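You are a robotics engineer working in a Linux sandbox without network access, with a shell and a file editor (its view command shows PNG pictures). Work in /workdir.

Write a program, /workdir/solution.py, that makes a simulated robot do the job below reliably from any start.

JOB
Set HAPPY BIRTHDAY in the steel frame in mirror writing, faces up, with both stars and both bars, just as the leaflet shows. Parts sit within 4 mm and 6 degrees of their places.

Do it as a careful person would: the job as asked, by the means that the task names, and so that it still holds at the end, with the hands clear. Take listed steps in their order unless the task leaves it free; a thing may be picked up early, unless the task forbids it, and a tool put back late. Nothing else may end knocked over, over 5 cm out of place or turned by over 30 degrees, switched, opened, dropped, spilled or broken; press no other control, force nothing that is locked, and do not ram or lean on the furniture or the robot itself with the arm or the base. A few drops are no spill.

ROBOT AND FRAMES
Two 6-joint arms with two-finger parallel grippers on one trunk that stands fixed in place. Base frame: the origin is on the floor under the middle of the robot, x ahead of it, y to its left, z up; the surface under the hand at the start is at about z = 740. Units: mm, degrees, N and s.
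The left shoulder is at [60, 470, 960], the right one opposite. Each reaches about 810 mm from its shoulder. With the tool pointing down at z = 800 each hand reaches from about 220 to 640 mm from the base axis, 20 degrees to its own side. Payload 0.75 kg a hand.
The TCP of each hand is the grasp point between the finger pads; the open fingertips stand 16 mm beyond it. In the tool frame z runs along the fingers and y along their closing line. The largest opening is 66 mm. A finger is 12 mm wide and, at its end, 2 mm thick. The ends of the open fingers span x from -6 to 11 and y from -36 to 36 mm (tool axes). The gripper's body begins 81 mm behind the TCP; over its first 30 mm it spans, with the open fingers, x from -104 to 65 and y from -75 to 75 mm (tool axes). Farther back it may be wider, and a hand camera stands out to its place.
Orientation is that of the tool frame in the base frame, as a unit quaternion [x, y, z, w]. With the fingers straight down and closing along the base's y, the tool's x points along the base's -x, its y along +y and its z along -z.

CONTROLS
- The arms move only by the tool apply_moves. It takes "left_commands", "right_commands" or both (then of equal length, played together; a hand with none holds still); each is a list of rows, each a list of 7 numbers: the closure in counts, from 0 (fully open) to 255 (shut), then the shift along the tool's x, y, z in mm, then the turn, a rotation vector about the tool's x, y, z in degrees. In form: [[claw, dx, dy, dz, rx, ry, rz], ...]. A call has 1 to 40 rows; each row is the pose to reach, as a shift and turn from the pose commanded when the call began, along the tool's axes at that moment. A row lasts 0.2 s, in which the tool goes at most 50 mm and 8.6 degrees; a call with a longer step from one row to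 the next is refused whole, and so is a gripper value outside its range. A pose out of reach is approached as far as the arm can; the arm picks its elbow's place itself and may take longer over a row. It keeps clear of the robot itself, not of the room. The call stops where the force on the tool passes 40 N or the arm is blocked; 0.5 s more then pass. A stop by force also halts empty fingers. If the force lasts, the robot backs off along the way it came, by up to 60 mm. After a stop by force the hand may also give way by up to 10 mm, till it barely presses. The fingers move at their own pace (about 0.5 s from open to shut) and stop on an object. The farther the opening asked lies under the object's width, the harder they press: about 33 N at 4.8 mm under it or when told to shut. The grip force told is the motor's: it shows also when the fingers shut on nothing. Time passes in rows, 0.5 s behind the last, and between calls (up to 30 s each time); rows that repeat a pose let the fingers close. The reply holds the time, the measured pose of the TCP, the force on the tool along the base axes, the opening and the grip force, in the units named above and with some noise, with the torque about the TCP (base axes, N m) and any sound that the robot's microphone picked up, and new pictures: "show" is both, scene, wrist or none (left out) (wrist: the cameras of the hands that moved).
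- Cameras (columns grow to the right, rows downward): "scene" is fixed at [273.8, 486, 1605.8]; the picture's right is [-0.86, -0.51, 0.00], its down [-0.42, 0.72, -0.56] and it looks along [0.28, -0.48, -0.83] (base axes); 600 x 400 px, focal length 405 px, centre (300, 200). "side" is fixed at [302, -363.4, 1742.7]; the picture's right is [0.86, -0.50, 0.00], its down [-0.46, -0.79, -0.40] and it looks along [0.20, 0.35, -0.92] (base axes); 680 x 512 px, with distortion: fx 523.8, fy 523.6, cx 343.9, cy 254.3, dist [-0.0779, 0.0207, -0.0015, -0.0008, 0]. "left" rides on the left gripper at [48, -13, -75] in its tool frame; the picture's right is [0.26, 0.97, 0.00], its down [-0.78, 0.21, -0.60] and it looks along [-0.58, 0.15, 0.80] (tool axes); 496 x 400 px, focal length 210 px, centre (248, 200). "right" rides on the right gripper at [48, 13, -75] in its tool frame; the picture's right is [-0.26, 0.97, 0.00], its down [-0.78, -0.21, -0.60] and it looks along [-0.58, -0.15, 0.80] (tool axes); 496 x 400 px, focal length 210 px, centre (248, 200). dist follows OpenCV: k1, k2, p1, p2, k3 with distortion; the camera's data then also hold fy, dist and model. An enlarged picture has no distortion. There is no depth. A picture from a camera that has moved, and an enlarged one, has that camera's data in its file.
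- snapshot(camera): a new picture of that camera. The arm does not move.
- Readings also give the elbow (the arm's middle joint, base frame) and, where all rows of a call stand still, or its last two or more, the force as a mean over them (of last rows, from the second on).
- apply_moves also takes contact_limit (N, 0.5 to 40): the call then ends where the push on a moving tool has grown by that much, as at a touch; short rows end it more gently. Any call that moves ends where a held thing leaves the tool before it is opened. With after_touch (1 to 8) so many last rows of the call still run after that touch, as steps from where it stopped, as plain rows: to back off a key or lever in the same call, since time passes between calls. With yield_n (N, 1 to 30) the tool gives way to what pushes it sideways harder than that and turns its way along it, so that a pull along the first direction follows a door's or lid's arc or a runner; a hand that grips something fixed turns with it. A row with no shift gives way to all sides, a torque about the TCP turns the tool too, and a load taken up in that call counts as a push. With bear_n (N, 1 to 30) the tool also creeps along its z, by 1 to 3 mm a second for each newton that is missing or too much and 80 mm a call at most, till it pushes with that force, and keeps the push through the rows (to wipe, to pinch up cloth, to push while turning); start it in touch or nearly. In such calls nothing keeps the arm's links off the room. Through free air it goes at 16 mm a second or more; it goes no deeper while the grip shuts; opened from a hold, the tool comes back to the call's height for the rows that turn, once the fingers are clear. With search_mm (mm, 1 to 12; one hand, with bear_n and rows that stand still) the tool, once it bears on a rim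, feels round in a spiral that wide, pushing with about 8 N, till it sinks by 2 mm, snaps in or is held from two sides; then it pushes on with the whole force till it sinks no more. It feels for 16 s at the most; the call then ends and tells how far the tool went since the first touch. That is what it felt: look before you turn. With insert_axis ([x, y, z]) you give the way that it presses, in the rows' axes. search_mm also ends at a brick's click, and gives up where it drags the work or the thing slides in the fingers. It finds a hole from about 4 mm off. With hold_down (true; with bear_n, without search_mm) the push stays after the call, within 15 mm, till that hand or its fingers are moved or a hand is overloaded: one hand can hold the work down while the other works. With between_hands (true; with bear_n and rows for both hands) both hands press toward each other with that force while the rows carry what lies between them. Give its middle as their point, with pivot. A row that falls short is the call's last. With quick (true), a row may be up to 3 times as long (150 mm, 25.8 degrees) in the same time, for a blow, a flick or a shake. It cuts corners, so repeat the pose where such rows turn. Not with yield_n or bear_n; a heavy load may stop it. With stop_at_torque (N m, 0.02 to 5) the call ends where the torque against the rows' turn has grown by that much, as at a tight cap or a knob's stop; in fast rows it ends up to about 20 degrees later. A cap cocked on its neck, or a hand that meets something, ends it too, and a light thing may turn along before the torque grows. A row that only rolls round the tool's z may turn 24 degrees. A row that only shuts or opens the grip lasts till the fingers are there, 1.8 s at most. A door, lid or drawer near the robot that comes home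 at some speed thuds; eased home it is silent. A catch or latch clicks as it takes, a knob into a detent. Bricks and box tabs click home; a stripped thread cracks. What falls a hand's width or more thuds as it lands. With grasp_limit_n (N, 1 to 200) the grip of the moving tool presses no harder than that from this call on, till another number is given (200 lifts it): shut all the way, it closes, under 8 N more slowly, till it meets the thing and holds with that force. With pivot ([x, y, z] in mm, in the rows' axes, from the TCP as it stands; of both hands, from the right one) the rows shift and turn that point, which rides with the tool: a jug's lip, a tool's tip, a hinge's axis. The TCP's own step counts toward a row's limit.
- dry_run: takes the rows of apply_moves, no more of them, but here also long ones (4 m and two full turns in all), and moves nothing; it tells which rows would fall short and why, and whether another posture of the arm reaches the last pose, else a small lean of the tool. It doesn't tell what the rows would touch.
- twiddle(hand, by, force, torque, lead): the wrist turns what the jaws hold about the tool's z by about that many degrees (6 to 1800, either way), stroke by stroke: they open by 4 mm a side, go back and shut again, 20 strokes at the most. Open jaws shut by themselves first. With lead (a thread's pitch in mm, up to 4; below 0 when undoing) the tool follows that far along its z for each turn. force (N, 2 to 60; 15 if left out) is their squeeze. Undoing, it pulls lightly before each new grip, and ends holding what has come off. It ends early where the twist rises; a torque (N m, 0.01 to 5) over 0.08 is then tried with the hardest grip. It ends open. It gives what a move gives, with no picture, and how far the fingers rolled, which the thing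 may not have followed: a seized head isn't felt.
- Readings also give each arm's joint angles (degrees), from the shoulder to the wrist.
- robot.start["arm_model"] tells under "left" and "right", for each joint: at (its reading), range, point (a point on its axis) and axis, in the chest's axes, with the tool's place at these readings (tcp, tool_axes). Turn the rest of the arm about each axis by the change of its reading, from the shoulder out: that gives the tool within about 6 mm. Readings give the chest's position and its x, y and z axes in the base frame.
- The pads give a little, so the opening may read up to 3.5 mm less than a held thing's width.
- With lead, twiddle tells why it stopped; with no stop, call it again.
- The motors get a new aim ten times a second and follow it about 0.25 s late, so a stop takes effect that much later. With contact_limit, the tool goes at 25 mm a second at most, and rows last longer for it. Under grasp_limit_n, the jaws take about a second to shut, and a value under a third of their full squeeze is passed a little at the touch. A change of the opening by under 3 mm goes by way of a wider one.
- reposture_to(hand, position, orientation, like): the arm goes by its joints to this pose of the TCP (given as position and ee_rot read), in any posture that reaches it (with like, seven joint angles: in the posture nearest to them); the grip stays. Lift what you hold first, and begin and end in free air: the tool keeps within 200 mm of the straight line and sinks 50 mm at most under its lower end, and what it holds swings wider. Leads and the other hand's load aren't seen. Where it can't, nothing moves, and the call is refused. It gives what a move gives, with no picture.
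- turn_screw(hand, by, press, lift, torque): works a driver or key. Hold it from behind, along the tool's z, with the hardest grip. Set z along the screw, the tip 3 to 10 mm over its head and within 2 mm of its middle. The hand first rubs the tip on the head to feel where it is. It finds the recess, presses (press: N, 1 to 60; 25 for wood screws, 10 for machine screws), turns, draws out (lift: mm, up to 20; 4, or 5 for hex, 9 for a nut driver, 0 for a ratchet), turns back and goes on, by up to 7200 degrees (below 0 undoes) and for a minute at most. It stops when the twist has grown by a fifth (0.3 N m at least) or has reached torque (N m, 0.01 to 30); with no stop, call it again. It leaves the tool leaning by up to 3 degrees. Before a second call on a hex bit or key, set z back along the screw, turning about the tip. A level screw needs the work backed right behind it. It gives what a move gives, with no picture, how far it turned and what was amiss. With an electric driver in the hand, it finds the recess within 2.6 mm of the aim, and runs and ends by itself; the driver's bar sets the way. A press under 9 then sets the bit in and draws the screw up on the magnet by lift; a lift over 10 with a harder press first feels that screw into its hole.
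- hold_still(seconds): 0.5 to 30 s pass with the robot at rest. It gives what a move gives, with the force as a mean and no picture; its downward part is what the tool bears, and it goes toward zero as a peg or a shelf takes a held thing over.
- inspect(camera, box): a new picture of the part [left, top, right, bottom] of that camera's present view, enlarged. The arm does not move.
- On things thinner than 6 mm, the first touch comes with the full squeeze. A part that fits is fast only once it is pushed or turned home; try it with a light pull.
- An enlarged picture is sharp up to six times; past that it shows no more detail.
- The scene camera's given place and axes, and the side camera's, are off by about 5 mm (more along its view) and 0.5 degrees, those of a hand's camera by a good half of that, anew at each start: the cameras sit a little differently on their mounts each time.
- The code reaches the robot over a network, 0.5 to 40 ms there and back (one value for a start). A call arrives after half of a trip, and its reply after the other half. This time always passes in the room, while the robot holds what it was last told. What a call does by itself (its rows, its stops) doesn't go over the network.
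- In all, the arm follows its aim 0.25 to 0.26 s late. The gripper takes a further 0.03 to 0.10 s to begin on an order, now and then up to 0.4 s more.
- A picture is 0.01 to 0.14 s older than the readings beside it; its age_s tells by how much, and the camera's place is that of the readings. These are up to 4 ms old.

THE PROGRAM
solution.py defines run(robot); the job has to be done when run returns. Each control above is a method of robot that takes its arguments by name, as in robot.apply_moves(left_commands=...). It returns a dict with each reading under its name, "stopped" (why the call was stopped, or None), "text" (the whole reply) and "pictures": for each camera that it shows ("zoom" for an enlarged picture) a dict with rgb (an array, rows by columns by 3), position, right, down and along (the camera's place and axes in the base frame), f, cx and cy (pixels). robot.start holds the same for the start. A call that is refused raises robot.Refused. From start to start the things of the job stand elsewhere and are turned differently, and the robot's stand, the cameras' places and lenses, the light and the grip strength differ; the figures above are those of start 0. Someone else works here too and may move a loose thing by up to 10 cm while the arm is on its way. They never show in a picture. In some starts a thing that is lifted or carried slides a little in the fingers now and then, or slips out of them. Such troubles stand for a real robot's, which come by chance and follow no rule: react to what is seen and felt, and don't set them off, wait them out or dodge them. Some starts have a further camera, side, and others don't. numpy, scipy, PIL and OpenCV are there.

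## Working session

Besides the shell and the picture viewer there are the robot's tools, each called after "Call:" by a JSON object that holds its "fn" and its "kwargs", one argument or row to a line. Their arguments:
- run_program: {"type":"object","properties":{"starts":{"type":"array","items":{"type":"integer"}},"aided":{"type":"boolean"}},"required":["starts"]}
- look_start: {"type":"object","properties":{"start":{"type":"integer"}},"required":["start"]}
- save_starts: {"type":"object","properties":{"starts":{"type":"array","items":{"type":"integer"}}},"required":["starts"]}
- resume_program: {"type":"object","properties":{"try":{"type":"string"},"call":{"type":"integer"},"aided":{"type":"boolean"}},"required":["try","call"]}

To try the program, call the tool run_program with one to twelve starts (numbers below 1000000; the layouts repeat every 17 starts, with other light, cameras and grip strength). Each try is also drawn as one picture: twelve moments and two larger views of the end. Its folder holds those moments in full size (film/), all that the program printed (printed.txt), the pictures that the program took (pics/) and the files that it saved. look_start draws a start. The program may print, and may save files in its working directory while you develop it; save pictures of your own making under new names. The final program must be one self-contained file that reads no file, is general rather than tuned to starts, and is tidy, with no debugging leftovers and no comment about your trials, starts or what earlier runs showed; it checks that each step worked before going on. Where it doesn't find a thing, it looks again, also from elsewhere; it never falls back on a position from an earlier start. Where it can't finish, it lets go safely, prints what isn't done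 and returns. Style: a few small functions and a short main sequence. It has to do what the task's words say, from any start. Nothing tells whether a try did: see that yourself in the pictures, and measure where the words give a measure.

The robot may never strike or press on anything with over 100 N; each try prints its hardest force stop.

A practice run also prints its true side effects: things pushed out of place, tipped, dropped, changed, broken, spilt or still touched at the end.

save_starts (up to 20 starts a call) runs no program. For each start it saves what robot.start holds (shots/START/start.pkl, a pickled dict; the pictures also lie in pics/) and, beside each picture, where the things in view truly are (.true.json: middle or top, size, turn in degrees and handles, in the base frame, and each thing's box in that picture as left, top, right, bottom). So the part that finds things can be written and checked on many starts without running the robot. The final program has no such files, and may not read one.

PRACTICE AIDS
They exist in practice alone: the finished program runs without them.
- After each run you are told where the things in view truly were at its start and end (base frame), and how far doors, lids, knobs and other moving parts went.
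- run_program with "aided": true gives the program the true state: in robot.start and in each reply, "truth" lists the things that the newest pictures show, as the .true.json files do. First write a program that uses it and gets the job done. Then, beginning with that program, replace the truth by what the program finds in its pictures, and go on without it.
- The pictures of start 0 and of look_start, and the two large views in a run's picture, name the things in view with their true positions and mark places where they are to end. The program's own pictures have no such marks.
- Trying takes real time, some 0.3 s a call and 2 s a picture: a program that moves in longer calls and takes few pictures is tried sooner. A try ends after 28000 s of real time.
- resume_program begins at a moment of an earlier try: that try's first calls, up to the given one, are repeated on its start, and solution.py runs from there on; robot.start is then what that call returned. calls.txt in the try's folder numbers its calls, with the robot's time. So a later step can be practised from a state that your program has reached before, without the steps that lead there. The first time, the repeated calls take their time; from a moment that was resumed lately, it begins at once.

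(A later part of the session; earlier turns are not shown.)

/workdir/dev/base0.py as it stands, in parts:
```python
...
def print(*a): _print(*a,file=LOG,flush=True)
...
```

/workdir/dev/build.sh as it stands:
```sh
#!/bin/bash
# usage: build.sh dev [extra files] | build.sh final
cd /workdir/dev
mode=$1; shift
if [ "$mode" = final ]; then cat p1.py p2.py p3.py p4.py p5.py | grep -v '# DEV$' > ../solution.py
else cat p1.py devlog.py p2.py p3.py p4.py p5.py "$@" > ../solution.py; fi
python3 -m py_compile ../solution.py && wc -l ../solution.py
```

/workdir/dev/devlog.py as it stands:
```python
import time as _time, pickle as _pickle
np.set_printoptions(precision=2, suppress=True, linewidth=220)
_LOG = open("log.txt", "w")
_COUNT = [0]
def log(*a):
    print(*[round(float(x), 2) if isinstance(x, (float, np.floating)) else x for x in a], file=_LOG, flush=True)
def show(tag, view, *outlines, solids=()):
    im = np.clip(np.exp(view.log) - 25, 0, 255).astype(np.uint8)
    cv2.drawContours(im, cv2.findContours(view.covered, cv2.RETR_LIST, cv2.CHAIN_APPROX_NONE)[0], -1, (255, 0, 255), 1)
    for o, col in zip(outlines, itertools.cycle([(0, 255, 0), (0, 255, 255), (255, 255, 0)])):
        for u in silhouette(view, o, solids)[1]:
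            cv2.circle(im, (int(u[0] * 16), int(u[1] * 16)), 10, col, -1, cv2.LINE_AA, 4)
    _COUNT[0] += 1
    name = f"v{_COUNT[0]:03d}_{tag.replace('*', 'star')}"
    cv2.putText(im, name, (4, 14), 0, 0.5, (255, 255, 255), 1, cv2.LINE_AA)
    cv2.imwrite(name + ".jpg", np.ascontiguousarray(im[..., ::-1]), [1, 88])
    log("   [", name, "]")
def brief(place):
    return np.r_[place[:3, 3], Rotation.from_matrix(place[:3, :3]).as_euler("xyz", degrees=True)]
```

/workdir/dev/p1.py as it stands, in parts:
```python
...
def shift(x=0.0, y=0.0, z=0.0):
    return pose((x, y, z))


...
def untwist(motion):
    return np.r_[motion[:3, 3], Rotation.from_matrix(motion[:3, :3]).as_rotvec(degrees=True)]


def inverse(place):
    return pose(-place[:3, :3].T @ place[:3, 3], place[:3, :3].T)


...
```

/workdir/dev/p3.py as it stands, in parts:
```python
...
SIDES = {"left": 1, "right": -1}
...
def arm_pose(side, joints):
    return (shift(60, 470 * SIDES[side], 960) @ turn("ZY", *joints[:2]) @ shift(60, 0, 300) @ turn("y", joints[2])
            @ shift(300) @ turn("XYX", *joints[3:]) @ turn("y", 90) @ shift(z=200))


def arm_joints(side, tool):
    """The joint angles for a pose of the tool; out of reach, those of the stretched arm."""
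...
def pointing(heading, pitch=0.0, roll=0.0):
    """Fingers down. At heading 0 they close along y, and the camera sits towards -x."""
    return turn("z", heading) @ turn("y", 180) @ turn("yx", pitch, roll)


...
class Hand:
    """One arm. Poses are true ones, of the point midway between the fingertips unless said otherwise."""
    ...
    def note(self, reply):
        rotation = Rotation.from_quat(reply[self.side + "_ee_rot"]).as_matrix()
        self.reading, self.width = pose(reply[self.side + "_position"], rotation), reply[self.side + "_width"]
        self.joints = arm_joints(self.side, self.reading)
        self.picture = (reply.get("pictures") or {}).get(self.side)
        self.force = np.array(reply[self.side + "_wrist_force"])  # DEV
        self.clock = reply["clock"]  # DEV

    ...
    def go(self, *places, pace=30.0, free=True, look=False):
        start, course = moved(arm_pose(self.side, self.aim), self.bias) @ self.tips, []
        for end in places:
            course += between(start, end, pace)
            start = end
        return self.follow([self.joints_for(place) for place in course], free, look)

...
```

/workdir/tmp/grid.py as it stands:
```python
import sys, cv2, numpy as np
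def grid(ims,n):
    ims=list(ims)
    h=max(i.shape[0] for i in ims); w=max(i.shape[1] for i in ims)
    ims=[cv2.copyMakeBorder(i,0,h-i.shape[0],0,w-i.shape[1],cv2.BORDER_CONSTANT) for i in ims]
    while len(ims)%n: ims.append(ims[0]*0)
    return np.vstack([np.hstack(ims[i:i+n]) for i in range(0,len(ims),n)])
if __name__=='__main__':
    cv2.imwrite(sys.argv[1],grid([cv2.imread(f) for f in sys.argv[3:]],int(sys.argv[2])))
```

View /workdir/runs/008_start16/film.png

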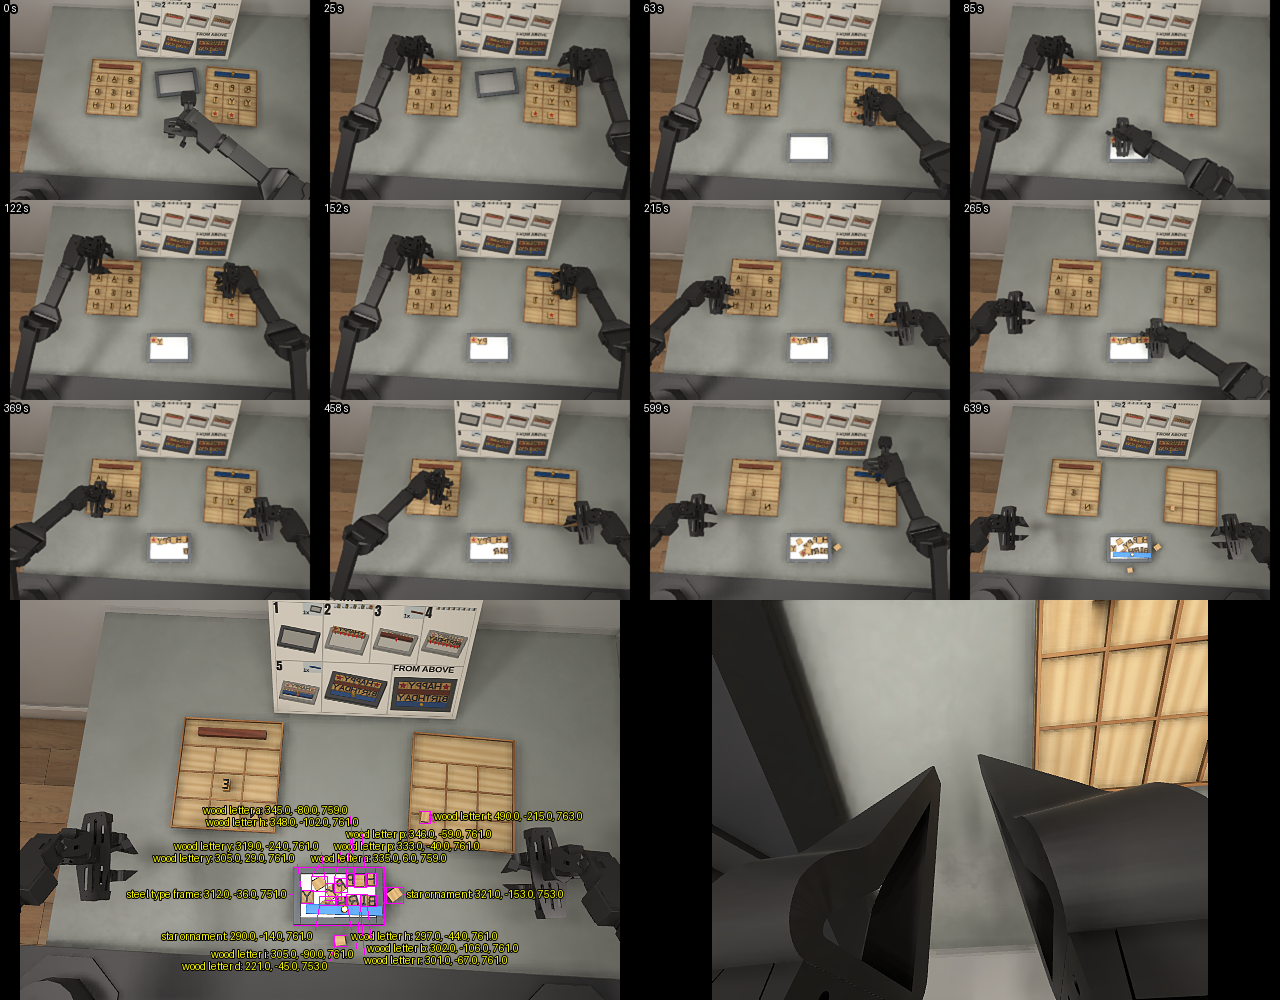

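```bash
cd /workdir; cut -c1-200 runs/008_start16/log.txt | head -190
```

```text
locate frame [595.   -58.33 750.     0.     0.   -82.  ] 0.85
locate left case [578.33 218.33 748.     0.     0.   -90.  ] 0.93
locate right case [ 568.33 -308.33  748.      0.      0.    -93.  ] 0.88
     left miss [ -0.63   4.16 -12.73   1.36   0.41   0.01] dq [-0.    0.98  0.62  1.09 -0.8  -0.18] way [-1.  1. -1. -1. -1. -1.] t 6.9
tips left [ 5.57 -3.58 16.44 -0.19 -0.12  0.25] 0.99
  align left left case [ 4.19  7.14  4.35 -2.69  1.01  2.16] 1.0
   [ v001_left  ]
   [ v002_stock ]
  read I [ -0.42 -92.92   0.     0.     0.     0.  ] 1.21
  read H [-69.58 -92.92   0.     0.     0.     0.  ] 1.18
  read N [ 68.75 -92.92   0.     0.     0.     0.  ] 1.16
     left miss [-1.32  4.61  0.33  0.53  0.22 -0.35] dq [ 0.28 -0.32  0.41  0.41  0.45  0.42] way [ 1.  1. -1.  1.  1.  1.] t 9.9
  align left left case [ 4.    7.78  4.21 -2.91  1.    1.74] 1.0
   [ v003_left  ]
   [ v004_stock ]
  read H [ 69.58 -31.25   0.     0.     0.     0.  ] 1.24
  read E [  0.42 -31.25   0.     0.     0.     0.  ] 1.21
  read D [-69.58 -31.25   0.     0.     0.     0.  ] 1.19
     left miss [-0.21 -1.45 -1.91  0.05  0.39 -0.22] dq [-0.11  1.38 -2.38 -0.08  1.35 -0.28] way [ 1.  1. -1.  1.  1. -1.] t 12.6
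  align left left case [ 2.43  9.78  3.9  -3.11  0.92  0.61] 1.0
   [ v005_left  ]
   [ v006_stock ]
  read B [69.58 31.25  0.    0.    0.    0.  ] 1.21
  read A [-0.42 31.25  0.    0.    0.    0.  ] 1.19
  read A [-69.58  30.42   0.     0.     0.     0.  ] 1.17
  bar brown [-0.22 94.08  0.    0.    0.    0.14] 0.91 1.0
  bar blue [27.81 73.91  0.    0.    0.    0.  ] 0.36 0.76
     right miss [-1.67  0.86 -2.53  0.96  0.49 -0.37] dq [-0.28  0.14  0.56  1.29 -0.26 -0.61] way [-1.  1.  1.  1. -1.  1.] t 18.9
tips right [ 4.24 -0.21 10.39  0.14 -0.12 -0.09] 0.97
  align right right case [  1.92 -10.31  -1.03   3.19   0.97  -0.95] 0.99
   [ v007_right ]
   [ v008_stock ]
  read Y [ 69.58 -31.25   0.     0.     0.     0.  ] 1.25
  read * [-69.58 -92.92   0.     0.     0.     0.  ] 1.25
  read * [ -0.42 -92.92   0.     0.     0.     0.  ] 1.24
  read T [-51.25 -84.58   0.     0.     0.     8.  ] 0.87
     right miss [ 0.96  0.03 -1.22 -0.43  0.46  0.14] dq [ 0.1   0.6  -0.88 -0.46  0.77  0.35] way [ 1.  1. -1. -1.  1.  1.] t 21.7
  align right right case [  0.53 -12.24  -1.99   3.31   1.16  -0.63] 1.0
   [ v009_right ]
   [ v010_stock ]
  read T [-69.58 -31.25   0.     0.     0.     0.  ] 1.24
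  read Y [ -0.42 -31.25   0.     0.     0.     0.  ] 1.24
     right miss [-0.33 -1.74  0.11 -0.32  0.09 -0.12] dq [-0.06 -0.09  0.09 -0.32  0.12  0.15] way [-1.  1. -1. -1.  1.  1.] t 24.6
  align right right case [  0.16 -13.91  -1.59   3.56   1.17   0.09] 1.0
   [ v011_right ]
   [ v012_stock ]
  read P [-69.58  30.42   0.     0.     0.     0.  ] 1.22
  read R [69.58 31.25  0.    0.    0.    0.  ] 1.22
  read P [-0.42 30.42  0.    0.    0.    0.  ] 1.21
  bar blue [ 0.59 94.15  0.    0.    0.    0.09] 0.84 0.84
     right miss [-0.81  1.38  3.43 -0.17 -0.28  0.07] dq [ 0.25 -0.14 -0.4  -0.37  0.37  0.28] way [ 1.  1. -1. -1.  1.  1.] t 28.8
  align right frame [  2.71 -11.09  -1.38   2.29   2.11  -0.31] 0.96
   [ v013_frame ]
     right miss [ 0.63 -1.61 -5.37  0.15  0.17 -0.15] dq [-0.22  0.3   0.47  0.33 -0.67 -0.32] way [-1.  1.  1.  1. -1. -1.] t 30.8
  align right frame [  3.36 -13.79  -0.11   1.54   1.87  -0.48] 0.04
   [ v014_frame ]
  align right frame [  3.78 -12.61  -0.42   2.33   2.12  -4.58] 0.99
   [ v015_frame ]
     right miss [-4.91  4.44 -2.5   0.1  -0.16  0.91] dq [ 0.6  -0.01  0.56  0.17 -0.64 -0.55] way [ 1.  1.  1.  1. -1. -1.] t 33.0
  align right frame [  1.43 -16.85   1.35   1.11   1.98  -5.34] 0.03
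   [ v016_frame ]
  align right frame [  4.44 -11.92  -0.56   2.12   1.96  -7.72] 1.0
   [ v017_frame ]
     right miss [ 2.1   1.51  5.25  0.37 -0.24 -0.28] dq [-0.05 -0.28 -0.48 -0.01  0.28  0.32] way [ 1.  1.  1.  1. -1. -1.] t 35.5
  align right frame [ 7.05 -5.98 -1.51  1.87  2.25 -8.24] 0.91
   [ v018_frame ]
     right miss [ 3.43 -2.66  2.49 -0.22 -0.09 -0.39] dq [-0.35 -0.16 -0.26 -0.42  0.44  0.38] way [-1.  1. -1.  1.  1. -1.] t 37.4
     right miss [-1.47  1.44 -0.61  0.25  0.02  0.2 ] dq [ 0.13  0.01  0.18  0.36 -0.27 -0.34] way [ 1.  1.  1.  1. -1. -1.] t 38.5
     right miss [-0.02 -0.59 -1.51 -0.09 -0.18 -0.31] dq [ 0.04 -0.02  0.35 -0.2  -0.51  0.33] way [ 1.  1.  1. -1. -1.  1.] t 39.6
     right miss [ 1.11 -1.28  1.1  -0.03  0.23  0.31] dq [-0.25  0.05 -0.34  0.15  0.63 -0.49] way [-1.  1. -1.  1.  1. -1.] t 40.8
   settled 3 [-1.06  1.26 -1.2  -0.02 -0.22 -0.32]
pinch 14.7
drag [427.25 -46.77] [438.31 -56.63 756.6  179.97 -19.31  90.47] 14.8 [ 14.5  10.3 -13.6]
drag [397.58 -42.29] [417.42 -60.38 757.15 179.96 -18.92  88.9 ] 14.8 [ 14.6   6.9 -13.1]
drag [368.13 -36.6 ] [395.82 -58.48 758.26 179.79 -18.96  87.61] 14.8 [ 14.6   3.7 -11.1]
drag [338.56 -31.53] [371.26 -55.18 759.36 179.29 -19.01  87.19] 14.8 [13.9 -0.3 -8. ]
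drag [308.83 -27.51] [342.39 -49.1  760.54 179.36 -18.85  86.85] 14.8 [ 12.9   1.7 -10.4]
drag [278.9  -25.49] [314.96 -45.38 761.86 179.03 -18.98  86.81] 14.8 [ 12.8   2.1 -11.1]
drag [248.91 -24.61] [286.07 -41.45 763.39 179.15 -19.23  86.55] 14.8 [ 13.8   1.9 -10.2]
drag [227.85 -25.26] [263.57 -38.71 764.62 179.02 -19.47  86.73] 14.8 [12.6  3.  -9.5]
     right miss [-19.16   2.33   5.07  -1.07   0.11   2.37] dq [ 2.32 -0.97  0.34 -0.69  1.59  0.49] way [-1. -1. -1. -1.  1. -1.] t 59.5
  align right frame [ 9.02 -5.14 -3.59  0.85  2.99 -6.89] 0.96
   [ v019_frame ]
frame at [318.26 -41.4  750.     0.     0.   -93.  ]
     right miss [ 1.04 -2.74 -4.11 -0.04  0.38 -0.44] dq [-0.41  0.57 -0.1   0.2  -0.1  -0.11] way [-1.  1. -1.  1.  1. -1.] t 62.8
  align right right case [  2.08 -13.59  -3.67   2.3    1.89  -1.61] 1.0
   [ v020_right ]
   [ v021_star ]
  measure * [-0.44 -0.26 -0.    0.    0.    0.2 ] 1.0 0.98
     right miss [-0.93 -0.48  0.31  0.14 -0.38  0.02] dq [ 0.02 -0.35  0.66  0.17 -0.69 -0.27] way [ 1.  1.  1.  1. -1. -1.] t 64.5
   settled 0 [ 0.87  0.46 -0.32 -0.13  0.38 -0.  ]
gripped * 24.3 [ 2.   -0.85 11.82]
     right miss [-6.22  1.09 -1.74  0.43  0.3   0.36] dq [ 0.44 -0.34  1.1   0.73 -0.94 -0.4 ] way [ 1.  1.  1.  1. -1. -1.] t 69.4
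  align right frame [ 15.69 -14.16  -2.92   1.1    2.87  -6.75] 0.97
   [ v022_frame ]
   [ v023_star ]
  measure * [-0.25 -0.78 -1.06  0.38 -0.55  0.42] 0.93 0.94
     right miss [ 0.84 -1.61 -0.73 -0.82 -0.23 -0.42] dq [ 0.1   0.17 -0.32 -1.03  0.63  1.1 ] way [ 1.  1. -1. -1.  1.  1.] t 70.8
     right miss [ 0.83  2.73  1.11  0.65 -0.2   0.29] dq [-0.01  0.07 -0.25  0.36 -0.43 -0.53] way [ 1.  1. -1.  1. -1. -1.] t 71.9
     right miss [-0.37 -0.08 -0.06 -0.11  0.11 -0.06] dq [ 0.02  0.04 -0.09 -0.    0.19  0.11] way [ 1.  1. -1. -1.  1.  1.] t 73.1
   settled 3 [ 0.39  0.1   0.1   0.58 -0.21  0.01]
     right miss [ 0.9  -3.1  -1.43 -0.19  0.2   0.2 ] dq [-0.31 -0.08  0.44  0.25 -0.02 -0.66] way [-1.  1.  1.  1. -1. -1.] t 74.6
     right miss [ 0.5   2.04  1.75  0.39 -0.08 -0.54] dq [ 0.07 -0.05 -0.21  0.   -0.19  0.61] way [ 1.  1. -1. -1. -1.  1.] t 75.8
     right miss [-0.05 -3.91 -2.33 -0.68  0.19  0.13] dq [-0.16  0.    0.38 -0.21  0.32 -0.14] way [-1.  1.  1. -1.  1. -1.] t 76.9
     right miss [-1.06  3.19  1.67  0.32 -0.04 -0.37] dq [ 0.27  0.05 -0.4  -0.03 -0.01  0.68] way [ 1.  1. -1.  1. -1.  1.] t 78.0
     right miss [ 1.25  0.59  0.87  0.22 -0.05  0.58] dq [-0.16  0.05 -0.25  0.32  0.08 -0.93] way [-1. -1.  1.  1. -1. -1.] t 79.1
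     right miss [-0.52 -2.3  -1.21 -0.27  0.51 -0.6 ] dq [-0.14 -0.05  0.31  0.22  0.19  0.39] way [-1. -1.  1.  1.  1.  1.] t 80.3
     right miss [ 0.73 -0.42  0.1  -0.24 -0.4   0.58] dq [ 0.03  0.01 -0.09 -0.46  0.11 -0.32] way [-1. -1.  1.  1. -1. -1.] t 81.4
   settled 5 [-0.74  0.47 -0.2  -0.25 -0.21 -0.55]
  lowered [-60.72  30.4    5.21  -0.22   0.24   0.55] for -65.1 29.7
  slid [-65.11  30.42   4.12  -0.12  -0.35  -0.27] [ -4.9 -10.2   2.9]
  down [-65.47  30.55   2.74  -0.02  -0.17   0.37] [-1.1 -6.8 12.9]
     right miss [ 0.73  0.03 -4.3  -0.24  0.15 -0.57] dq [-0.02  0.61 -0.31 -0.16 -0.08  0.64] way [-1. -1. -1. -1.  1.  1.] t 88.3
  align right frame [ 17.22 -14.12  -3.16   0.99   3.11  -6.63] 0.92
   [ v024_frame ]
   [ v025_star ]
  measure * [ 0.56  2.27 -0.    0.    0.    0.37] 1.0 0.98
SET * [-64.54  31.97   0.     0.     0.     0.37] for -65.1 29.7 t 88.3
     right miss [ 3.06 -1.62  0.21 -0.13 -0.51  0.77] dq [-0.19  0.24 -0.51 -0.15 -0.03 -0.9 ] way [-1.  1. -1. -1.  1. -1.] t 92.2
  align right right case [  0.98 -12.03  -3.08   3.14   0.99  -1.5 ] 1.0
   [ v026_right ]
   [ v027_Y ]
  measure Y [ 0.26  0.12 -0.    0.    0.   -0.03] 1.0 0.98
     right miss [ 0.85  1.96  1.99  0.26 -0.4  -0.75] dq [ 0.16 -0.35  0.25  0.35 -0.47  0.59] way [ 1.  1. -1. -1. -1.  1.] t 94.0
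     right miss [-3.04 -1.5  -1.3   0.02  0.51  0.72] dq [-0.19  0.02  0.28  0.05  0.4  -0.88] way [-1.  1. -1. -1.  1. -1.] t 95.1
     right miss [ 1.62  2.11  0.38 -0.14 -0.19 -0.49] dq [ 0.32  0.07 -0.26 -0.23 -0.18  0.94] way [ 1.  1. -1. -1. -1.  1.] t 96.2
     right miss [-0.88 -0.3   0.05 -0.05  0.27 -0.04] dq [-0.02 -0.01 -0.   -0.09  0.27  0.14] way [ 1.  1. -1. -1.  1.  1.] t 97.4
   settled 3 [ 0.92  0.32  0.29  0.78 -0.46 -0.01]
gripped Y 24.3 [ 1.87 -0.9  11.21]
     right miss [-3.68  0.26  1.61  0.08  0.28  0.35] dq [ 0.23 -0.39  0.39  0.4   0.11 -0.32] way [ 1.  1.  1.  1. -1. -1.] t 103.3
  align right frame [ 14.12 -13.4   -3.31   1.11   3.05  -6.76] 0.98
   [ v028_frame ]
   [ v029_Y ]
  measure Y [-0.76 -0.22  1.19 -0.03 -0.58  0.18] 1.0 0.9
     right miss [ 3.45 -1.14  2.28  0.32 -0.18 -0.24] dq [-0.39 -0.27  0.08  0.11 -0.15 -0.24] way [-1.  1.  1.  1. -1. -1.] t 104.7
     right miss [-1.14  1.33  0.15 -0.29 -0.13 -0.  ] dq [ 0.3   0.14 -0.36 -0.51  0.33  0.63] way [ 1.  1. -1. -1.  1.  1.] t 105.8
     right miss [-0.38  0.82  0.36  0.21  0.15 -0.01] dq [-0.    0.01 -0.06  0.33 -0.02 -0.17] way [ 1.  1. -1. -1.  1.  1.] t 106.7
   settled 3 [ 0.4  -0.86 -0.19  0.47  0.24  0.01]
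     right miss [ 0.76  0.53  0.25 -0.03 -0.4   0.22] dq [ 0.07  0.02 -0.1  -0.44 -0.12  0.09] way [-1.  1.  1.  1. -1. -1.] t 108.3
     right miss [ 0.48  0.1   0.06  0.47  0.33 -0.68] dq [-0.18 -0.07  0.21  0.66 -0.37  0.08] way [-1.  1.  1.  1.  1.  1.] t 109.4
   settled 1 [-0.51 -0.17 -0.18 -0.29 -0.2   0.69]
  lowered [-35.75  30.2    5.19  -0.22   0.27  -0.69] for -39.5 29.7
  slid [-40.02  28.23   2.03  -0.34  -0.75   0.42] [-4.2 -7.9  2.1]
  down [-40.58  29.5    1.68   0.26  -0.42   1.06] [-2.2 -6.2 10.4]
     right miss [-1.1  -1.7  -3.   -0.75  0.    0.39] dq [ 0.12  0.28 -0.02 -0.5   0.37  0.03] way [ 1. -1. -1. -1.  1.  1.] t 116.1
  align right frame [ 13.61 -13.96  -3.03   1.28   2.51  -6.88] 0.98
   [ v030_frame ]
   [ v031_Y ]
  measure Y [ 0.74 -4.76 -0.    0.    0.    0.47] 1.0 0.97
SET Y [-38.76  24.94   0.     0.     0.     0.47] for -39.5 29.7 t 116.1
     right miss [ 2.69 -1.91 -3.    0.02 -0.08  0.14] dq [-0.28  0.68 -0.72  0.03  0.04 -0.43] way [-1.  1. -1. -1.  1. -1.] t 119.5
  align right right case [  1.71 -15.05  -2.44   3.29   1.74  -0.61] 0.99
   [ v032_right ]
   [ v033_P ]
  measure P [-0.22  0.54 -0.    0.    0.    0.27] 1.0 0.96
     right miss [-0.96 -0.14 -0.37 -0.09  0.04 -0.13] dq [ 0.05 -0.16  0.38 -0.09 -0.19  0.19] way [ 1.  1.  1. -1. -1.  1.] t 121.3
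   settled 0 [ 0.96  0.14  0.37  0.09 -0.05  0.13]
gripped P 24.2 [ 1.68 -0.95 11.13]
     right miss [-2.81  1.35  3.02  0.64 -0.08  0.47] dq [ 0.21 -0.62  0.62  0.57 -0.51 -0.66] way [ 1.  1.  1.  1. -1. -1.] t 126.6
  align right frame [ 11.77 -13.95  -2.81   1.39   2.77  -7.01] 1.0
   [ v034_frame ]
   [ v035_P ]
  measure P [-0.4  -0.36  0.48  0.26 -0.18  0.06] 1.0 0.88
     right miss [ 2.16 -0.18  2.47 -0.05 -0.33 -0.54] dq [-0.06 -0.21 -0.17 -0.59  0.13  0.85] way [-1.  1. -1. -1. -1.  1.] t 127.9
     right miss [-0.2  -0.54 -1.09 -0.17  0.34  0.05] dq [-0.09  0.19 -0.16  0.23  0.33 -0.23] way [-1.  1. -1.  1.  1. -1.] t 129.0
   settled 2 [ 0.26  0.53 -1.34  0.11 -0.52 -0.07]
     right miss [-2.51 -0.65 -0.33 -0.25  0.38  0.53] dq [ 0.09 -0.04  0.1   0.31  0.43 -0.58] way [ 1.  1.  1.  1. -1. -1.] t 130.6
     right miss [-0.24 -0.81 -1.36 -0.13 -0.29 -0.05] dq [ 0.1  -0.01  0.32 -0.45 -0.42  0.37] way [ 1.  1.  1. -1. -1.  1.] t 131.7
     right miss [ 1.23  1.48  1.66  0.33  0.22 -0.22] dq [-0.15  0.05 -0.43  0.48  0.26 -0.19] way [-1.  1. -1.  1.  1. -1.] t 132.8
     right miss [ 1.33  0.48  0.06  0.18 -0.25 -0.36] dq [-0.02  0.02 -0.01 -0.2  -0.35  0.43] way [ 1. -1.  1. -1. -1.  1.] t 134.0
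     right miss [-2.37 -1.62 -0.84 -0.29  0.13  0.65] dq [ 0.09 -0.14  0.43  0.08  0.1  -0.62] way [ 1. -1.  1.  1.  1. -1.] t 135.1
     right miss [ 2.33  1.18  0.96  0.11 -0.5  -0.39] dq [ 0.03  0.05 -0.28 -0.62 -0.22  0.78] way [-1.  1. -1. -1. -1.  1.] t 136.2
     right miss [-0.86 -2.14 -1.14 -0.34  0.49  0.02] dq [-0.15  0.04  0.12  0.29  0.44 -0.29] way [-1. -1.  1.  1.  1. -1.] t 137.4
   settled 5 [ 1.16  2.06  1.18  0.27 -0.53 -0.08]
  lowered [-12.38  28.55   3.82  -0.52  -0.3    0.08] for -18.55 29.7
  slid [-18.71  30.4    4.78  -0.05  -0.49  -0.07] [-3.5 -6.1  2.7]
  down [-19.25  30.31   2.55  -0.06  -0.07   0.33] [-1.  -6.6 12. ]
     right miss [-0.57  1.57 -0.41 -0.11  0.42 -0.18] dq [ 0.06  0.36 -0.63  0.22  0.57  0.22] way [ 1. -1. -1.  1.  1.  1.] t 144.2
  align right frame [ 12.09 -13.96  -3.13   1.58   2.53  -7.  ] 0.99
   [ v036_frame ]
   [ v037_P ]
  measure P [ 1.12 -3.47 -0.    0.    0.    0.24] 1.0 0.94
SET P [-17.43  26.23   0.     0.     0.     0.24] for -18.55 29.7 t 144.2
     right miss [ 3.74 -7.06 -2.96 -0.28 -0.61  0.3 ] dq [-0.69  0.36 -0.09 -0.29 -0.62 -1.02] way [-1.  1. -1. -1.  1. -1.] t 147.8
  align right right case [  0.83 -14.14  -2.62   3.51   1.37  -0.97] 1.0
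   [ v038_right ]
   [ v039_P ]
  measure P [ 0.47  0.46 -0.    0.    0.    0.38] 1.0 0.96
     right miss [-0.13  7.15  4.06  0.37 -0.65  0.03] dq [ 0.67 -0.57  0.34  0.26 -0.59  0.42] way [ 1.  1. -1.  1. -1. -1.] t 149.6
     right miss [-2.13 -1.85 -2.14 -0.43  0.33  0.03] dq [-0.02 -0.01  0.41 -0.4  -0.01  0.14] way [-1.  1. -1. -1.  1. -1.] t 150.8
```

```bash
cd /workdir; grep -v -e ' miss ' -e '\[ v0' -e '\[ v1' runs/008_start16/log.txt | tail -n +95 | cut -c1-130 | head -150; head -c 1500 runs/008_start16/calls.txt
```

```text
   settled 5 [ 0.81  0.43  0.4   0.53  0.26 -0.21]
gripped P 24.2 [ 1.97 -0.79 11.1 ]
  align right frame [  9.62 -14.38  -3.65   1.51   2.98  -7.18] 1.0
  measure P [-0.02 -0.39 -0.02  0.28 -0.15 -0.23] 0.97 0.88
   settled 2 [ 0.81  1.1  -0.11  0.25 -0.84  0.04]
   settled 1 [ 0.2  -0.04 -0.04 -0.04  0.39  0.22]
  lowered [ 3.   29.58  5.04  0.39  0.06 -0.22] for -0.95 29.7
  slid [-1.08 29.22  4.96 -0.29 -0.57 -0.19] [-4.4 -9.   2.5]
  down [-1.74 30.95  3.49  0.25 -0.32  0.62] [-1.3 -5.8 14.9]
  align right frame [  9.69 -14.44  -3.7    1.11   3.33  -6.89] 0.96
  measure P [ 0.78  2.24  0.    0.    0.   -0.15] 1.0 0.93
SET P [-0.17 31.94  0.    0.    0.   -0.15] for -0.95 29.7 t 172.7
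  align left left case [ 3.5   8.51  3.58 -3.14  0.95  1.8 ] 0.99
  measure A [ 0.41 -0.38  0.    0.    0.    0.34] 1.0 0.96
   settled 5 [ 2.87 -0.06  0.69  0.71 -1.3  -0.38]
gripped A 24.7 [-1.57 -2.87 10.81]
  align left frame [-0.84 -2.95  8.05 -2.25  1.54 -4.06] 0.99
  measure A [ 0.48 -0.17  0.72  0.03  0.96  2.12] 0.99 0.9
   settled 3 [-0.94  0.09  0.77  0.63 -0.77 -0.65]
   settled 5 [ 0.39  2.1  -3.16  0.12 -0.16  0.34]
  lowered [24.24 29.39  8.17 -0.15 -0.12 -0.33] for 18.1 29.7
  slid [24.   28.22  8.32  1.33 -1.39 -1.  ] [ 1.7 -9.6  6.6]
  down [23.98 28.53  8.22  1.31 -1.38 -0.92] [-8.4  7.2 22.6]
  align left frame [ 2.28 -3.64  6.67 -2.11  2.33 -3.67] 1.0
  measure A [ 6.09  1.78 -0.    0.    0.    1.23] 1.0 0.96
SET A [24.19 31.48  0.    0.    0.    1.23] for 18.1 29.7 t 210.8
  align left left case [ 4.42  7.1   2.18 -2.48  0.67  2.92] 1.0
  measure H [-0.31 -0.07  0.    0.    0.   -0.14] 1.0 0.97
   settled 3 [ 0.45  0.02  0.3   0.1   0.12 -0.28]
gripped H 24.3 [-1.48 -0.45 11.2 ]
  align left frame [-0.44 -2.94  6.72 -1.66  2.56 -4.25] 1.0
  measure H [ 0.95 -0.07 -0.25 -0.06  0.23 -0.48] 0.95 0.89
   settled 2 [ 0.77 -0.49  2.11  0.06 -0.74  0.2 ]
   settled 1 [-0.2   0.05  0.61 -0.28  0.25  0.64]
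  lowered [43.08 29.93  4.38  0.23  0.3  -0.64] for 39.1 29.7
  slid [40.39 29.21  6.46  0.05 -1.08  0.02] [  6. -14.  -2.]
  down [40.63 29.91  5.6   0.2  -1.25  0.12] [-1.3 -1.   6.7]
  align left frame [-0.17 -3.64  6.73 -1.76  2.5  -4.21] 1.0
  measure H [ 4.11  0.83 -0.    0.    0.    2.03] 1.0 0.96
SET H [43.21 30.53  0.    0.    0.    2.03] for 39.1 29.7 t 238.0
  align right right case [  1.67 -12.77  -3.78   2.57   1.54  -1.78] 1.0
  measure * [ 0.24 -0.26 -0.    0.    0.    0.04] 1.0 0.99
   settled 4 [ 0.15 -0.55  0.16 -0.42 -0.52  0.74]
gripped * 24.2 [ 0.96 -0.18 11.34]
  align right frame [  3.9  -14.2   -4.39   1.07   4.12  -7.41] 0.94
  measure * [ 0.07 -0.68 -1.12  0.41 -0.52  0.42] 0.89 0.94
   settled 5 [-1.    0.06 -0.05  0.42 -1.23 -0.06]
   settled 5 [-0.06  1.54  0.93  0.27 -0.13 -0.14]
  lowered [68.89 29.81 15.56 -0.11 -0.27  0.14] for 63.3 29.7
  slid [66.61 31.21 15.1  -0.81 -0.86 -0.55] [ -4.7 -11.6  13.1]
  down [65.48 31.77  1.37 -0.54 -0.29 -0.54] [ -3.5 -10.6  21.8]
  align right frame [  3.1  -13.65  -4.84   1.61   4.18  -7.78] 0.95
  measure * [-6.14 -1.79 -0.    0.    0.   -0.74] 0.13 0.19
SET * [57.16 27.91  0.    0.    0.   -0.74] for 63.3 29.7 t 275.9
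  align left left case [ 3.24  9.48  2.82 -3.09  0.99  1.14] 0.99
  measure brown [ 1.2   0.12  0.    0.    0.   -0.1 ] 1.0 
   settled 5 [-1.3  -1.9  -7.37 -0.06  0.14 -0.31]
gripped brown 0.1 [-19.9    1.3   15.37]
  align left frame [ 6.02 -3.9   5.45 -1.64  1.34 -3.67] 0.99
  measure brown [ 0.  0. -0. -0. -0.  0.] 0.0 
   settled 5 [ 2.4  -2.31 -0.4  -0.25 -0.59  0.28]
   settled 5 [-1.84  1.4  -2.91  0.2  -0.05  0.27]
  lowered [-2.64 -1.04 19.48 -0.03 -0.2  -0.27] for 0 -2.85
  slid [ 3.23 -3.85 10.06  0.16  4.93  0.2 ] [-2.6  8.   1.4]
  down [ 3.12 -3.49 -3.17  0.13 -0.28  0.24] [ 3.4 -7.2 -3. ]
  align left frame [ 5.39 -3.83  5.58 -1.7   1.49 -3.71] 0.93
  measure brown [ 0.  0. -0.  0.  0. -0.] 0.0 
SET brown [ 0.   -2.85  0.    0.    0.    0.  ] for 0 -2.85 t 319.8
   settled 4 [-0.31 -0.86  0.74 -0.15  0.17 -0.13]
pushed [  -0.33    5.35    6.87 -179.86  -14.94   -0.31]
  align left frame [ 3.82 -2.61  6.49 -1.03  2.51 -4.23] 0.92
  measure brown [ 0.48 -0.15  0.    0.    0.   -0.24] 0.11 
  align left left case [ 3.15  8.72  4.24 -3.06  1.37  1.04] 0.99
  measure B [ 0.56 -0.29  0.    0.    0.    0.37] 1.0 0.96
   settled 0 [-0.22  1.    0.8   0.27  0.38  0.18]
gripped B 24.2 [-0.5   0.21 10.7 ]
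  align left frame [-2.24  0.87  7.65 -1.29  2.85 -4.44] 0.9
  measure B [ 0.01  0.16  1.39 -0.13 -0.06 -0.41] 1.0 0.83
   settled 2 [-0.19  0.45 -2.47 -0.16 -0.44  0.32]
   settled 1 [-0.61  0.27  0.87  0.39  0.64  0.06]
  lowered [ 65.65 -12.67   4.13   0.66  -0.36  -0.07] for 69.35 -13.4
  slid [ 68.87 -15.31   4.51  -0.29   0.55   0.35] [-3.9 11.8  1.9]
  down [ 68.97 -13.93   1.78  -0.37   0.71  -0.24] [-4.1 11.5  6.1]
  align left frame [-2.81  0.75  6.74 -1.29  3.   -4.62] 0.91
  measure B [-0.2  -1.52 -0.    0.    0.    0.13] 1.0 0.97
SET B [ 69.15 -14.92   0.     0.     0.     0.13] for 69.35 -13.4 t 356.1
  align left left case [ 4.37  7.66  2.6  -2.43  1.06  2.8 ] 1.0
  measure I [ 0.53 -0.02  0.    0.    0.    0.15] 1.0 0.97
   settled 5 [-4.77  0.29 -2.29  0.03  1.45  0.69]
gripped I 24.4 [-1.2   4.77 13.79]
  align left frame [-0.71  0.93  6.41 -1.22  2.8  -4.38] 0.93
  measure I [ 1.18 -0.02  0.89 -0.5   0.27 -2.7 ] 0.96 0.86
   settled 2 [-0.13 -0.69  1.9   0.29 -0.68  0.4 ]
   settled 5 [ 2.23  1.82 -0.13  0.08  0.32 -0.07]
  lowered [ 52.05 -15.46   5.13   0.33  -0.07   0.07] for 54.1 -13.4
  slid [ 53.61 -13.28   5.28  -0.21   0.    -0.17] [-3.5  8.9  1.7]
  down [ 53.71 -11.27   1.88  -0.21   0.    -0.17] [-5.9 12.3  7.6]
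  align left frame [-0.47  0.11  6.29 -1.25  2.95 -4.35] 0.92
  measure I [-0.32  2.08 -0.    0.    0.    0.07] 1.0 0.97
SET I [ 53.78 -11.32   0.     0.     0.     0.07] for 54.1 -13.4 t 391.6
  align right right case [  0.46 -12.85  -2.64   3.46   0.92  -1.09] 0.99
  measure R [ 0.35 -0.28 -0.    0.    0.   -0.24] 1.0 0.97
   settled 5 [ 0.69 -1.35  0.04 -0.18 -0.07 -0.34]
gripped R 24.2 [ 0.19 -0.76 11.46]
  align right frame [  7.17 -12.66  -5.16   2.12   3.48  -7.96] 0.94
  measure R [-0.52 -0.27  0.98  0.03 -0.65 -0.13] 1.0 0.87
   settled 2 [-0.01  1.2  -0.76 -0.19 -0.21  0.03]
   settled 1 [ 0.53  0.16  0.89  0.2  -0.3  -0.15]
  lowered [ 33.08 -13.97   4.11  -0.29  -0.22   0.15] for 36.85 -13.4
  slid [ 37.32 -12.41   8.02   0.3    0.65  -0.04] [ 3.1  5.9 -2.9]
  down [ 37.53 -11.63   2.14   0.45   0.81  -0.15] [-0.8  0.5  2.3]
  align right frame [  7.92 -11.36  -3.93   1.55   3.4   -7.47] 0.93
  measure R [-1.69  2.04 -0.    0.    0.   -2.04] 1.0 0.95
SET R [ 35.16 -11.36   0.     0.     0.    -2.04] for 36.85 -13.4 t 424.3
  align right right case [  1.72 -12.92  -2.93   2.65   1.7   -1.61] 0.99
  measure T [ 8.75  6.99  0.    0.    0.   -4.59] 0.42 0.43
   settled 1 [ 1.05  0.18 -0.16 -0.13 -0.1  -0.42]
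gripped T 0.0 [ 1.67 -1.05 11.66]
  align right frame [  9.05 -11.18  -3.24   0.68   3.21  -7.27] 0.93
  measure T [0. 0. 0. 0. 0. 0.] 0.0 0.0
   settled 2 [-0.06  0.27  1.62 -0.03  0.06  0.1 ]
   settled 3 [-0.58 -0.25 -0.5  -0.19  0.05  0.26]
  lowered [ 13.13 -12.82   5.51   0.04   0.19  -0.26] for 17.45 -13.4
  slid [ 15.87 -14.78   6.58   0.44   0.68   0.09] [ 2.2 11.  -1.2]
  down [ 15.15 -15.2    5.19   0.43   0.77   0.57] [-3.  -0.5 14. ]
  align right frame [  9.06 -11.16  -3.06   0.67   3.35  -7.28] 0.94
  measure T [-0.5  -0.29 -0.    0.    0.   -0.32] 0.3 0.0
SET T [ 16.95 -13.69   0.     0.     0.    -0.32] for 17.45 -13.4 t 448.7
  align left left case [ 3.82  8.07  3.89 -2.67  1.38  2.13] 0.99
  measure H [ 0.43  0.12  0.    0.    0.   -0.02] 1.0 0.97
   settled 5 [ 3.16  2.73 -1.2   0.15 -0.02  1.12]
gripped H 24.0 [ 1.23 -3.16 12.7 ]
  align left frame [ 5.14  0.25  5.98 -1.56  2.02 -3.86] 0.91
  measure H [ 0.11 -0.13 -0.06 -0.    0.6   0.19] 0.95 0.9
   settled 1 [-0.19  0.15  1.17  0.14  0.3   0.05]
   settled 5 [-0.3   2.06 -0.79  0.54  0.05  0.16]
  lowered [ -3.34 -12.97   5.78   0.08  -0.53  -0.16] for -1.5 -13.4
  slid [  0.75 -13.86   6.76  -0.02   0.21  -0.02] [-3.4  7.6  2. ]
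  down [  3.79 -13.36   2.65   0.19  -0.29  -0.31] [-2.5  3.5  1.6]
  align left frame [ 4.69  0.89  6.13 -1.58  2.43 -4.  ] 0.9
  measure H [ 0.8   0.27 -0.    0.    0.   -0.25] 1.0 0.96
SET H [ -0.7  -13.13   0.     0.     0.    -0.25] for -1.5 -13.4 t 484.5
  align left left case [ 3.95  7.88  2.57 -2.8   0.58  2.51] 1.0
  measure D [-0.4   0.23  0.    0.    0.   -0.02] 1.0 0.97
   settled 4 [-0.27  0.55 -0.99  0.5   0.64  0.26]
gripped D 24.1 [-0.95  0.27 12.49]
  align left frame [10.71  3.05  5.36 -1.3   1.55 -3.21] 0.93
  measure D [ 0.14  0.15 -1.51 -0.28 -1.41  0.66] 0.68 0.83
   settled 1 [ 0.94 -1.06  2.57 -0.31 -0.63  0.17]
  STOPPED stopped in row 3 (left hand): the force on the tool passed its limit at 40 N (the readings are from after the stop); the
1 6.9 s apply_moves
2 7.4 s inspect
3 9.9 s apply_moves
4 10.1 s inspect
5 12.6 s apply_moves
6 12.8 s inspect
7 18.9 s apply_moves
8 19.3 s inspect
9 21.7 s apply_moves
10 21.9 s inspect
11 24.6 s apply_moves
12 24.9 s inspect
13 28.8 s apply_moves
14 30.8 s apply_moves
15 33.0 s apply_moves
16 35.5 s apply_moves
17 37.4 s apply_moves
18 38.5 s apply_moves
19 39.6 s apply_moves
20 40.8 s apply_moves
21 41.9 s apply_moves
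22 43.6 s apply_moves
23 45.2 s apply_moves
24 46.7 s apply_moves
25 48.2 s apply_moves
26 50.0 s apply_moves
27 51.5 s apply_moves
28 53.0 s apply_moves
29 54.4 s apply_moves
30 55.3 s apply_moves
31 56.4 s apply_moves
32 57.5 s apply_moves
33 59.5 s apply_moves
34 62.8 s apply_moves
35 64.5 s apply_moves
36 65.7 s apply_moves
37 69.4 s apply_moves
38 69.6 s inspect
39 70.8 s apply_moves
40 71.9 s apply_moves
41 73.1 s apply_moves
42 74.6 s apply_moves
43 75.8 s apply_moves
44 76.9 s apply_moves
45 78.0 s apply_moves
46 79.1 s apply_moves
47 80.3 s apply_moves
48 81.4 s apply_moves
49 82.9 s apply_moves
50 84.3 s apply_moves
51 85.4 s apply_moves
52 86.7 s apply_moves
53 88.3 s apply_moves
54 92.2 s apply_moves
55 94.0 s apply_moves
56 95.1 s apply_moves
57 96.2 s apply_moves
58 97.4 s apply_moves
59 98.5 s apply_moves
60 103.3 s apply_moves
61 103.5 s inspect
62 104.7 s apply_moves
63 105.8 s apply_moves
64 106.7 s apply_moves
65 108.3 s apply_moves
66 109.4 s apply_moves
67 110.9 s apply_moves
68 112.3 s apply_moves
69 113.4 s apply_moves
70 114.5 s apply
```

```bash
cd /workdir; python3 tmp/grid.py tmp/g1.png 4 runs/008_start16/v01[3-4]*.jpg runs/008_start16/v019*.jpg runs/008_start16/v02[1-5]*.jpg runs/008_start16/v02[89]*.jpg runs/008_start16/v03[14]*.jpg
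```

```text
(no output)
```

View /workdir/tmp/g1.png

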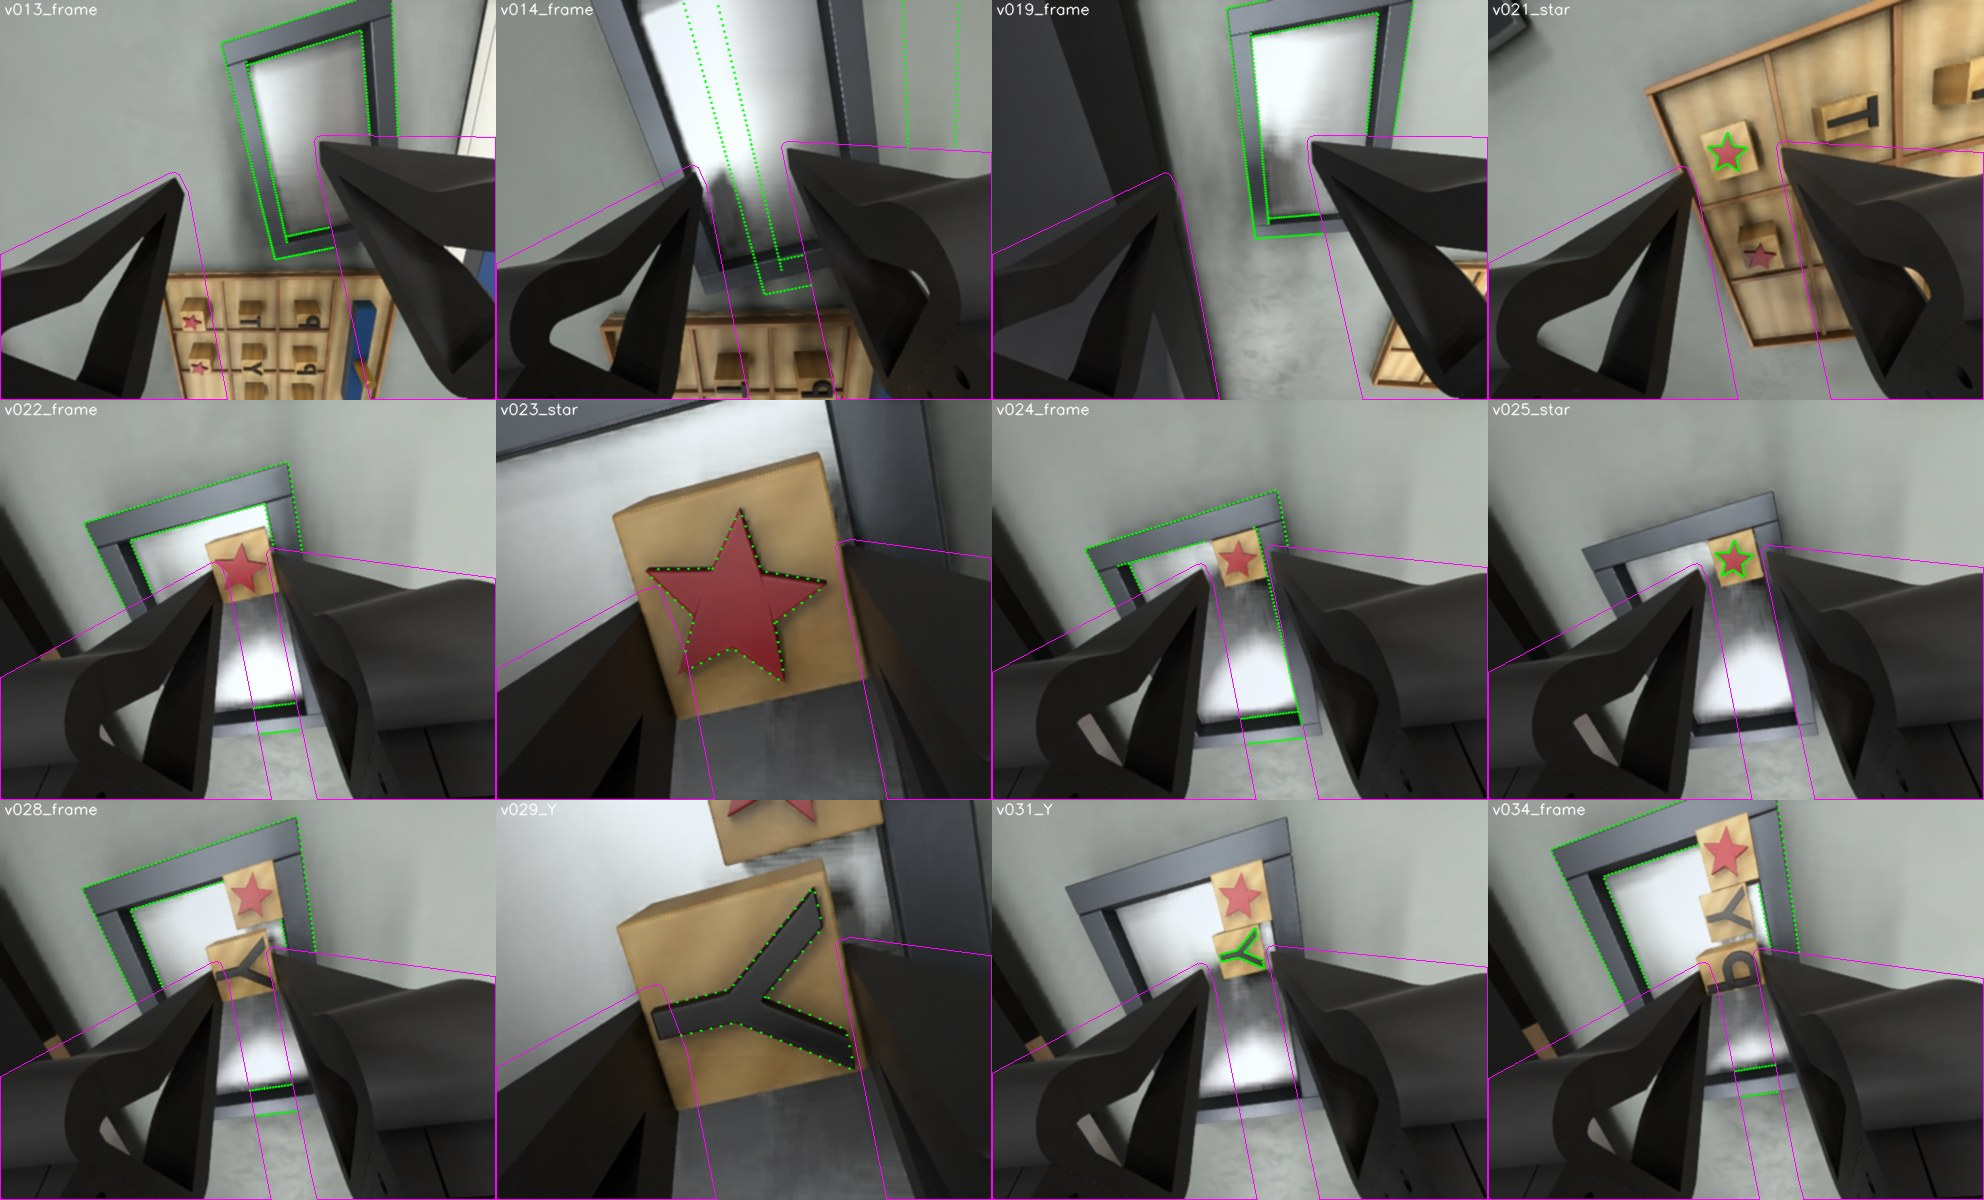

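```bash
cd /workdir; cat > dev/x1.py <<'E'


def run(robot):
    t0=_time.time()
    hands=[Hand(robot,s) for s in SIDES]
    for h in hands: h.go(shift(330,230*h.sign,830)@pointing(90*h.sign,15))
    base=[arm_joints(h.side,h.command) for h in hands]
    data=[]
    def play(tag,offs):
        kw={}
        for h,b in zip(hands,base):
            cs=[arm_pose(h.side,b+o) for o in offs]
            kw[h.side+'_commands']=[[0,*map(float,untwist(inverse(h.command)@c))] for c in cs]; h.command=cs[-1]
        r=robot.apply_moves(**kw,show='none')
        for h in hands: h.note(r)
        data.append((tag,np.array(offs),np.array([h.joints-b for h,b in zip(hands,base)]),r['clock']))
    one=np.array([1,1,-1,1,1,1.])
    o=0
    play('a',[one*-2]*2); play('a',[one*-1]*2)
    for v in list(np.arange(-0.85,1.01,0.15))+list(np.arange(0.8,-1.5,-0.15)): play('stair',[one*v])
    for k in range(3): play('hold',[one*v]*10)
    rng=np.random.default_rng(1); o=one*v
    for k in range(50):
        n=np.clip(o+rng.normal(0,0.7,6),-2,2); 
        play('step',[n,n]); o=n
    for k in range(20):
        n=rng.uniform(-2,2,6)
        play('ramp',[o+(n-o)*s for s in (.25,.5,.7,.85,.95,1,1)]); o=n
    for k in range(20):
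        n=np.clip(o+rng.normal(0,0.4,6),-2,2)
        play('dither',[n+one*a*(-1)**i for i,a in enumerate((1,.85,.7,.55,.42,.3,.2,.1,0))]); o=n
    _pickle.dump(data,open('data.pkl','wb')); print(_time.time()-t0, t0)
E
dev/build.sh dev x1.py
```

```text
948 ../solution.py
```

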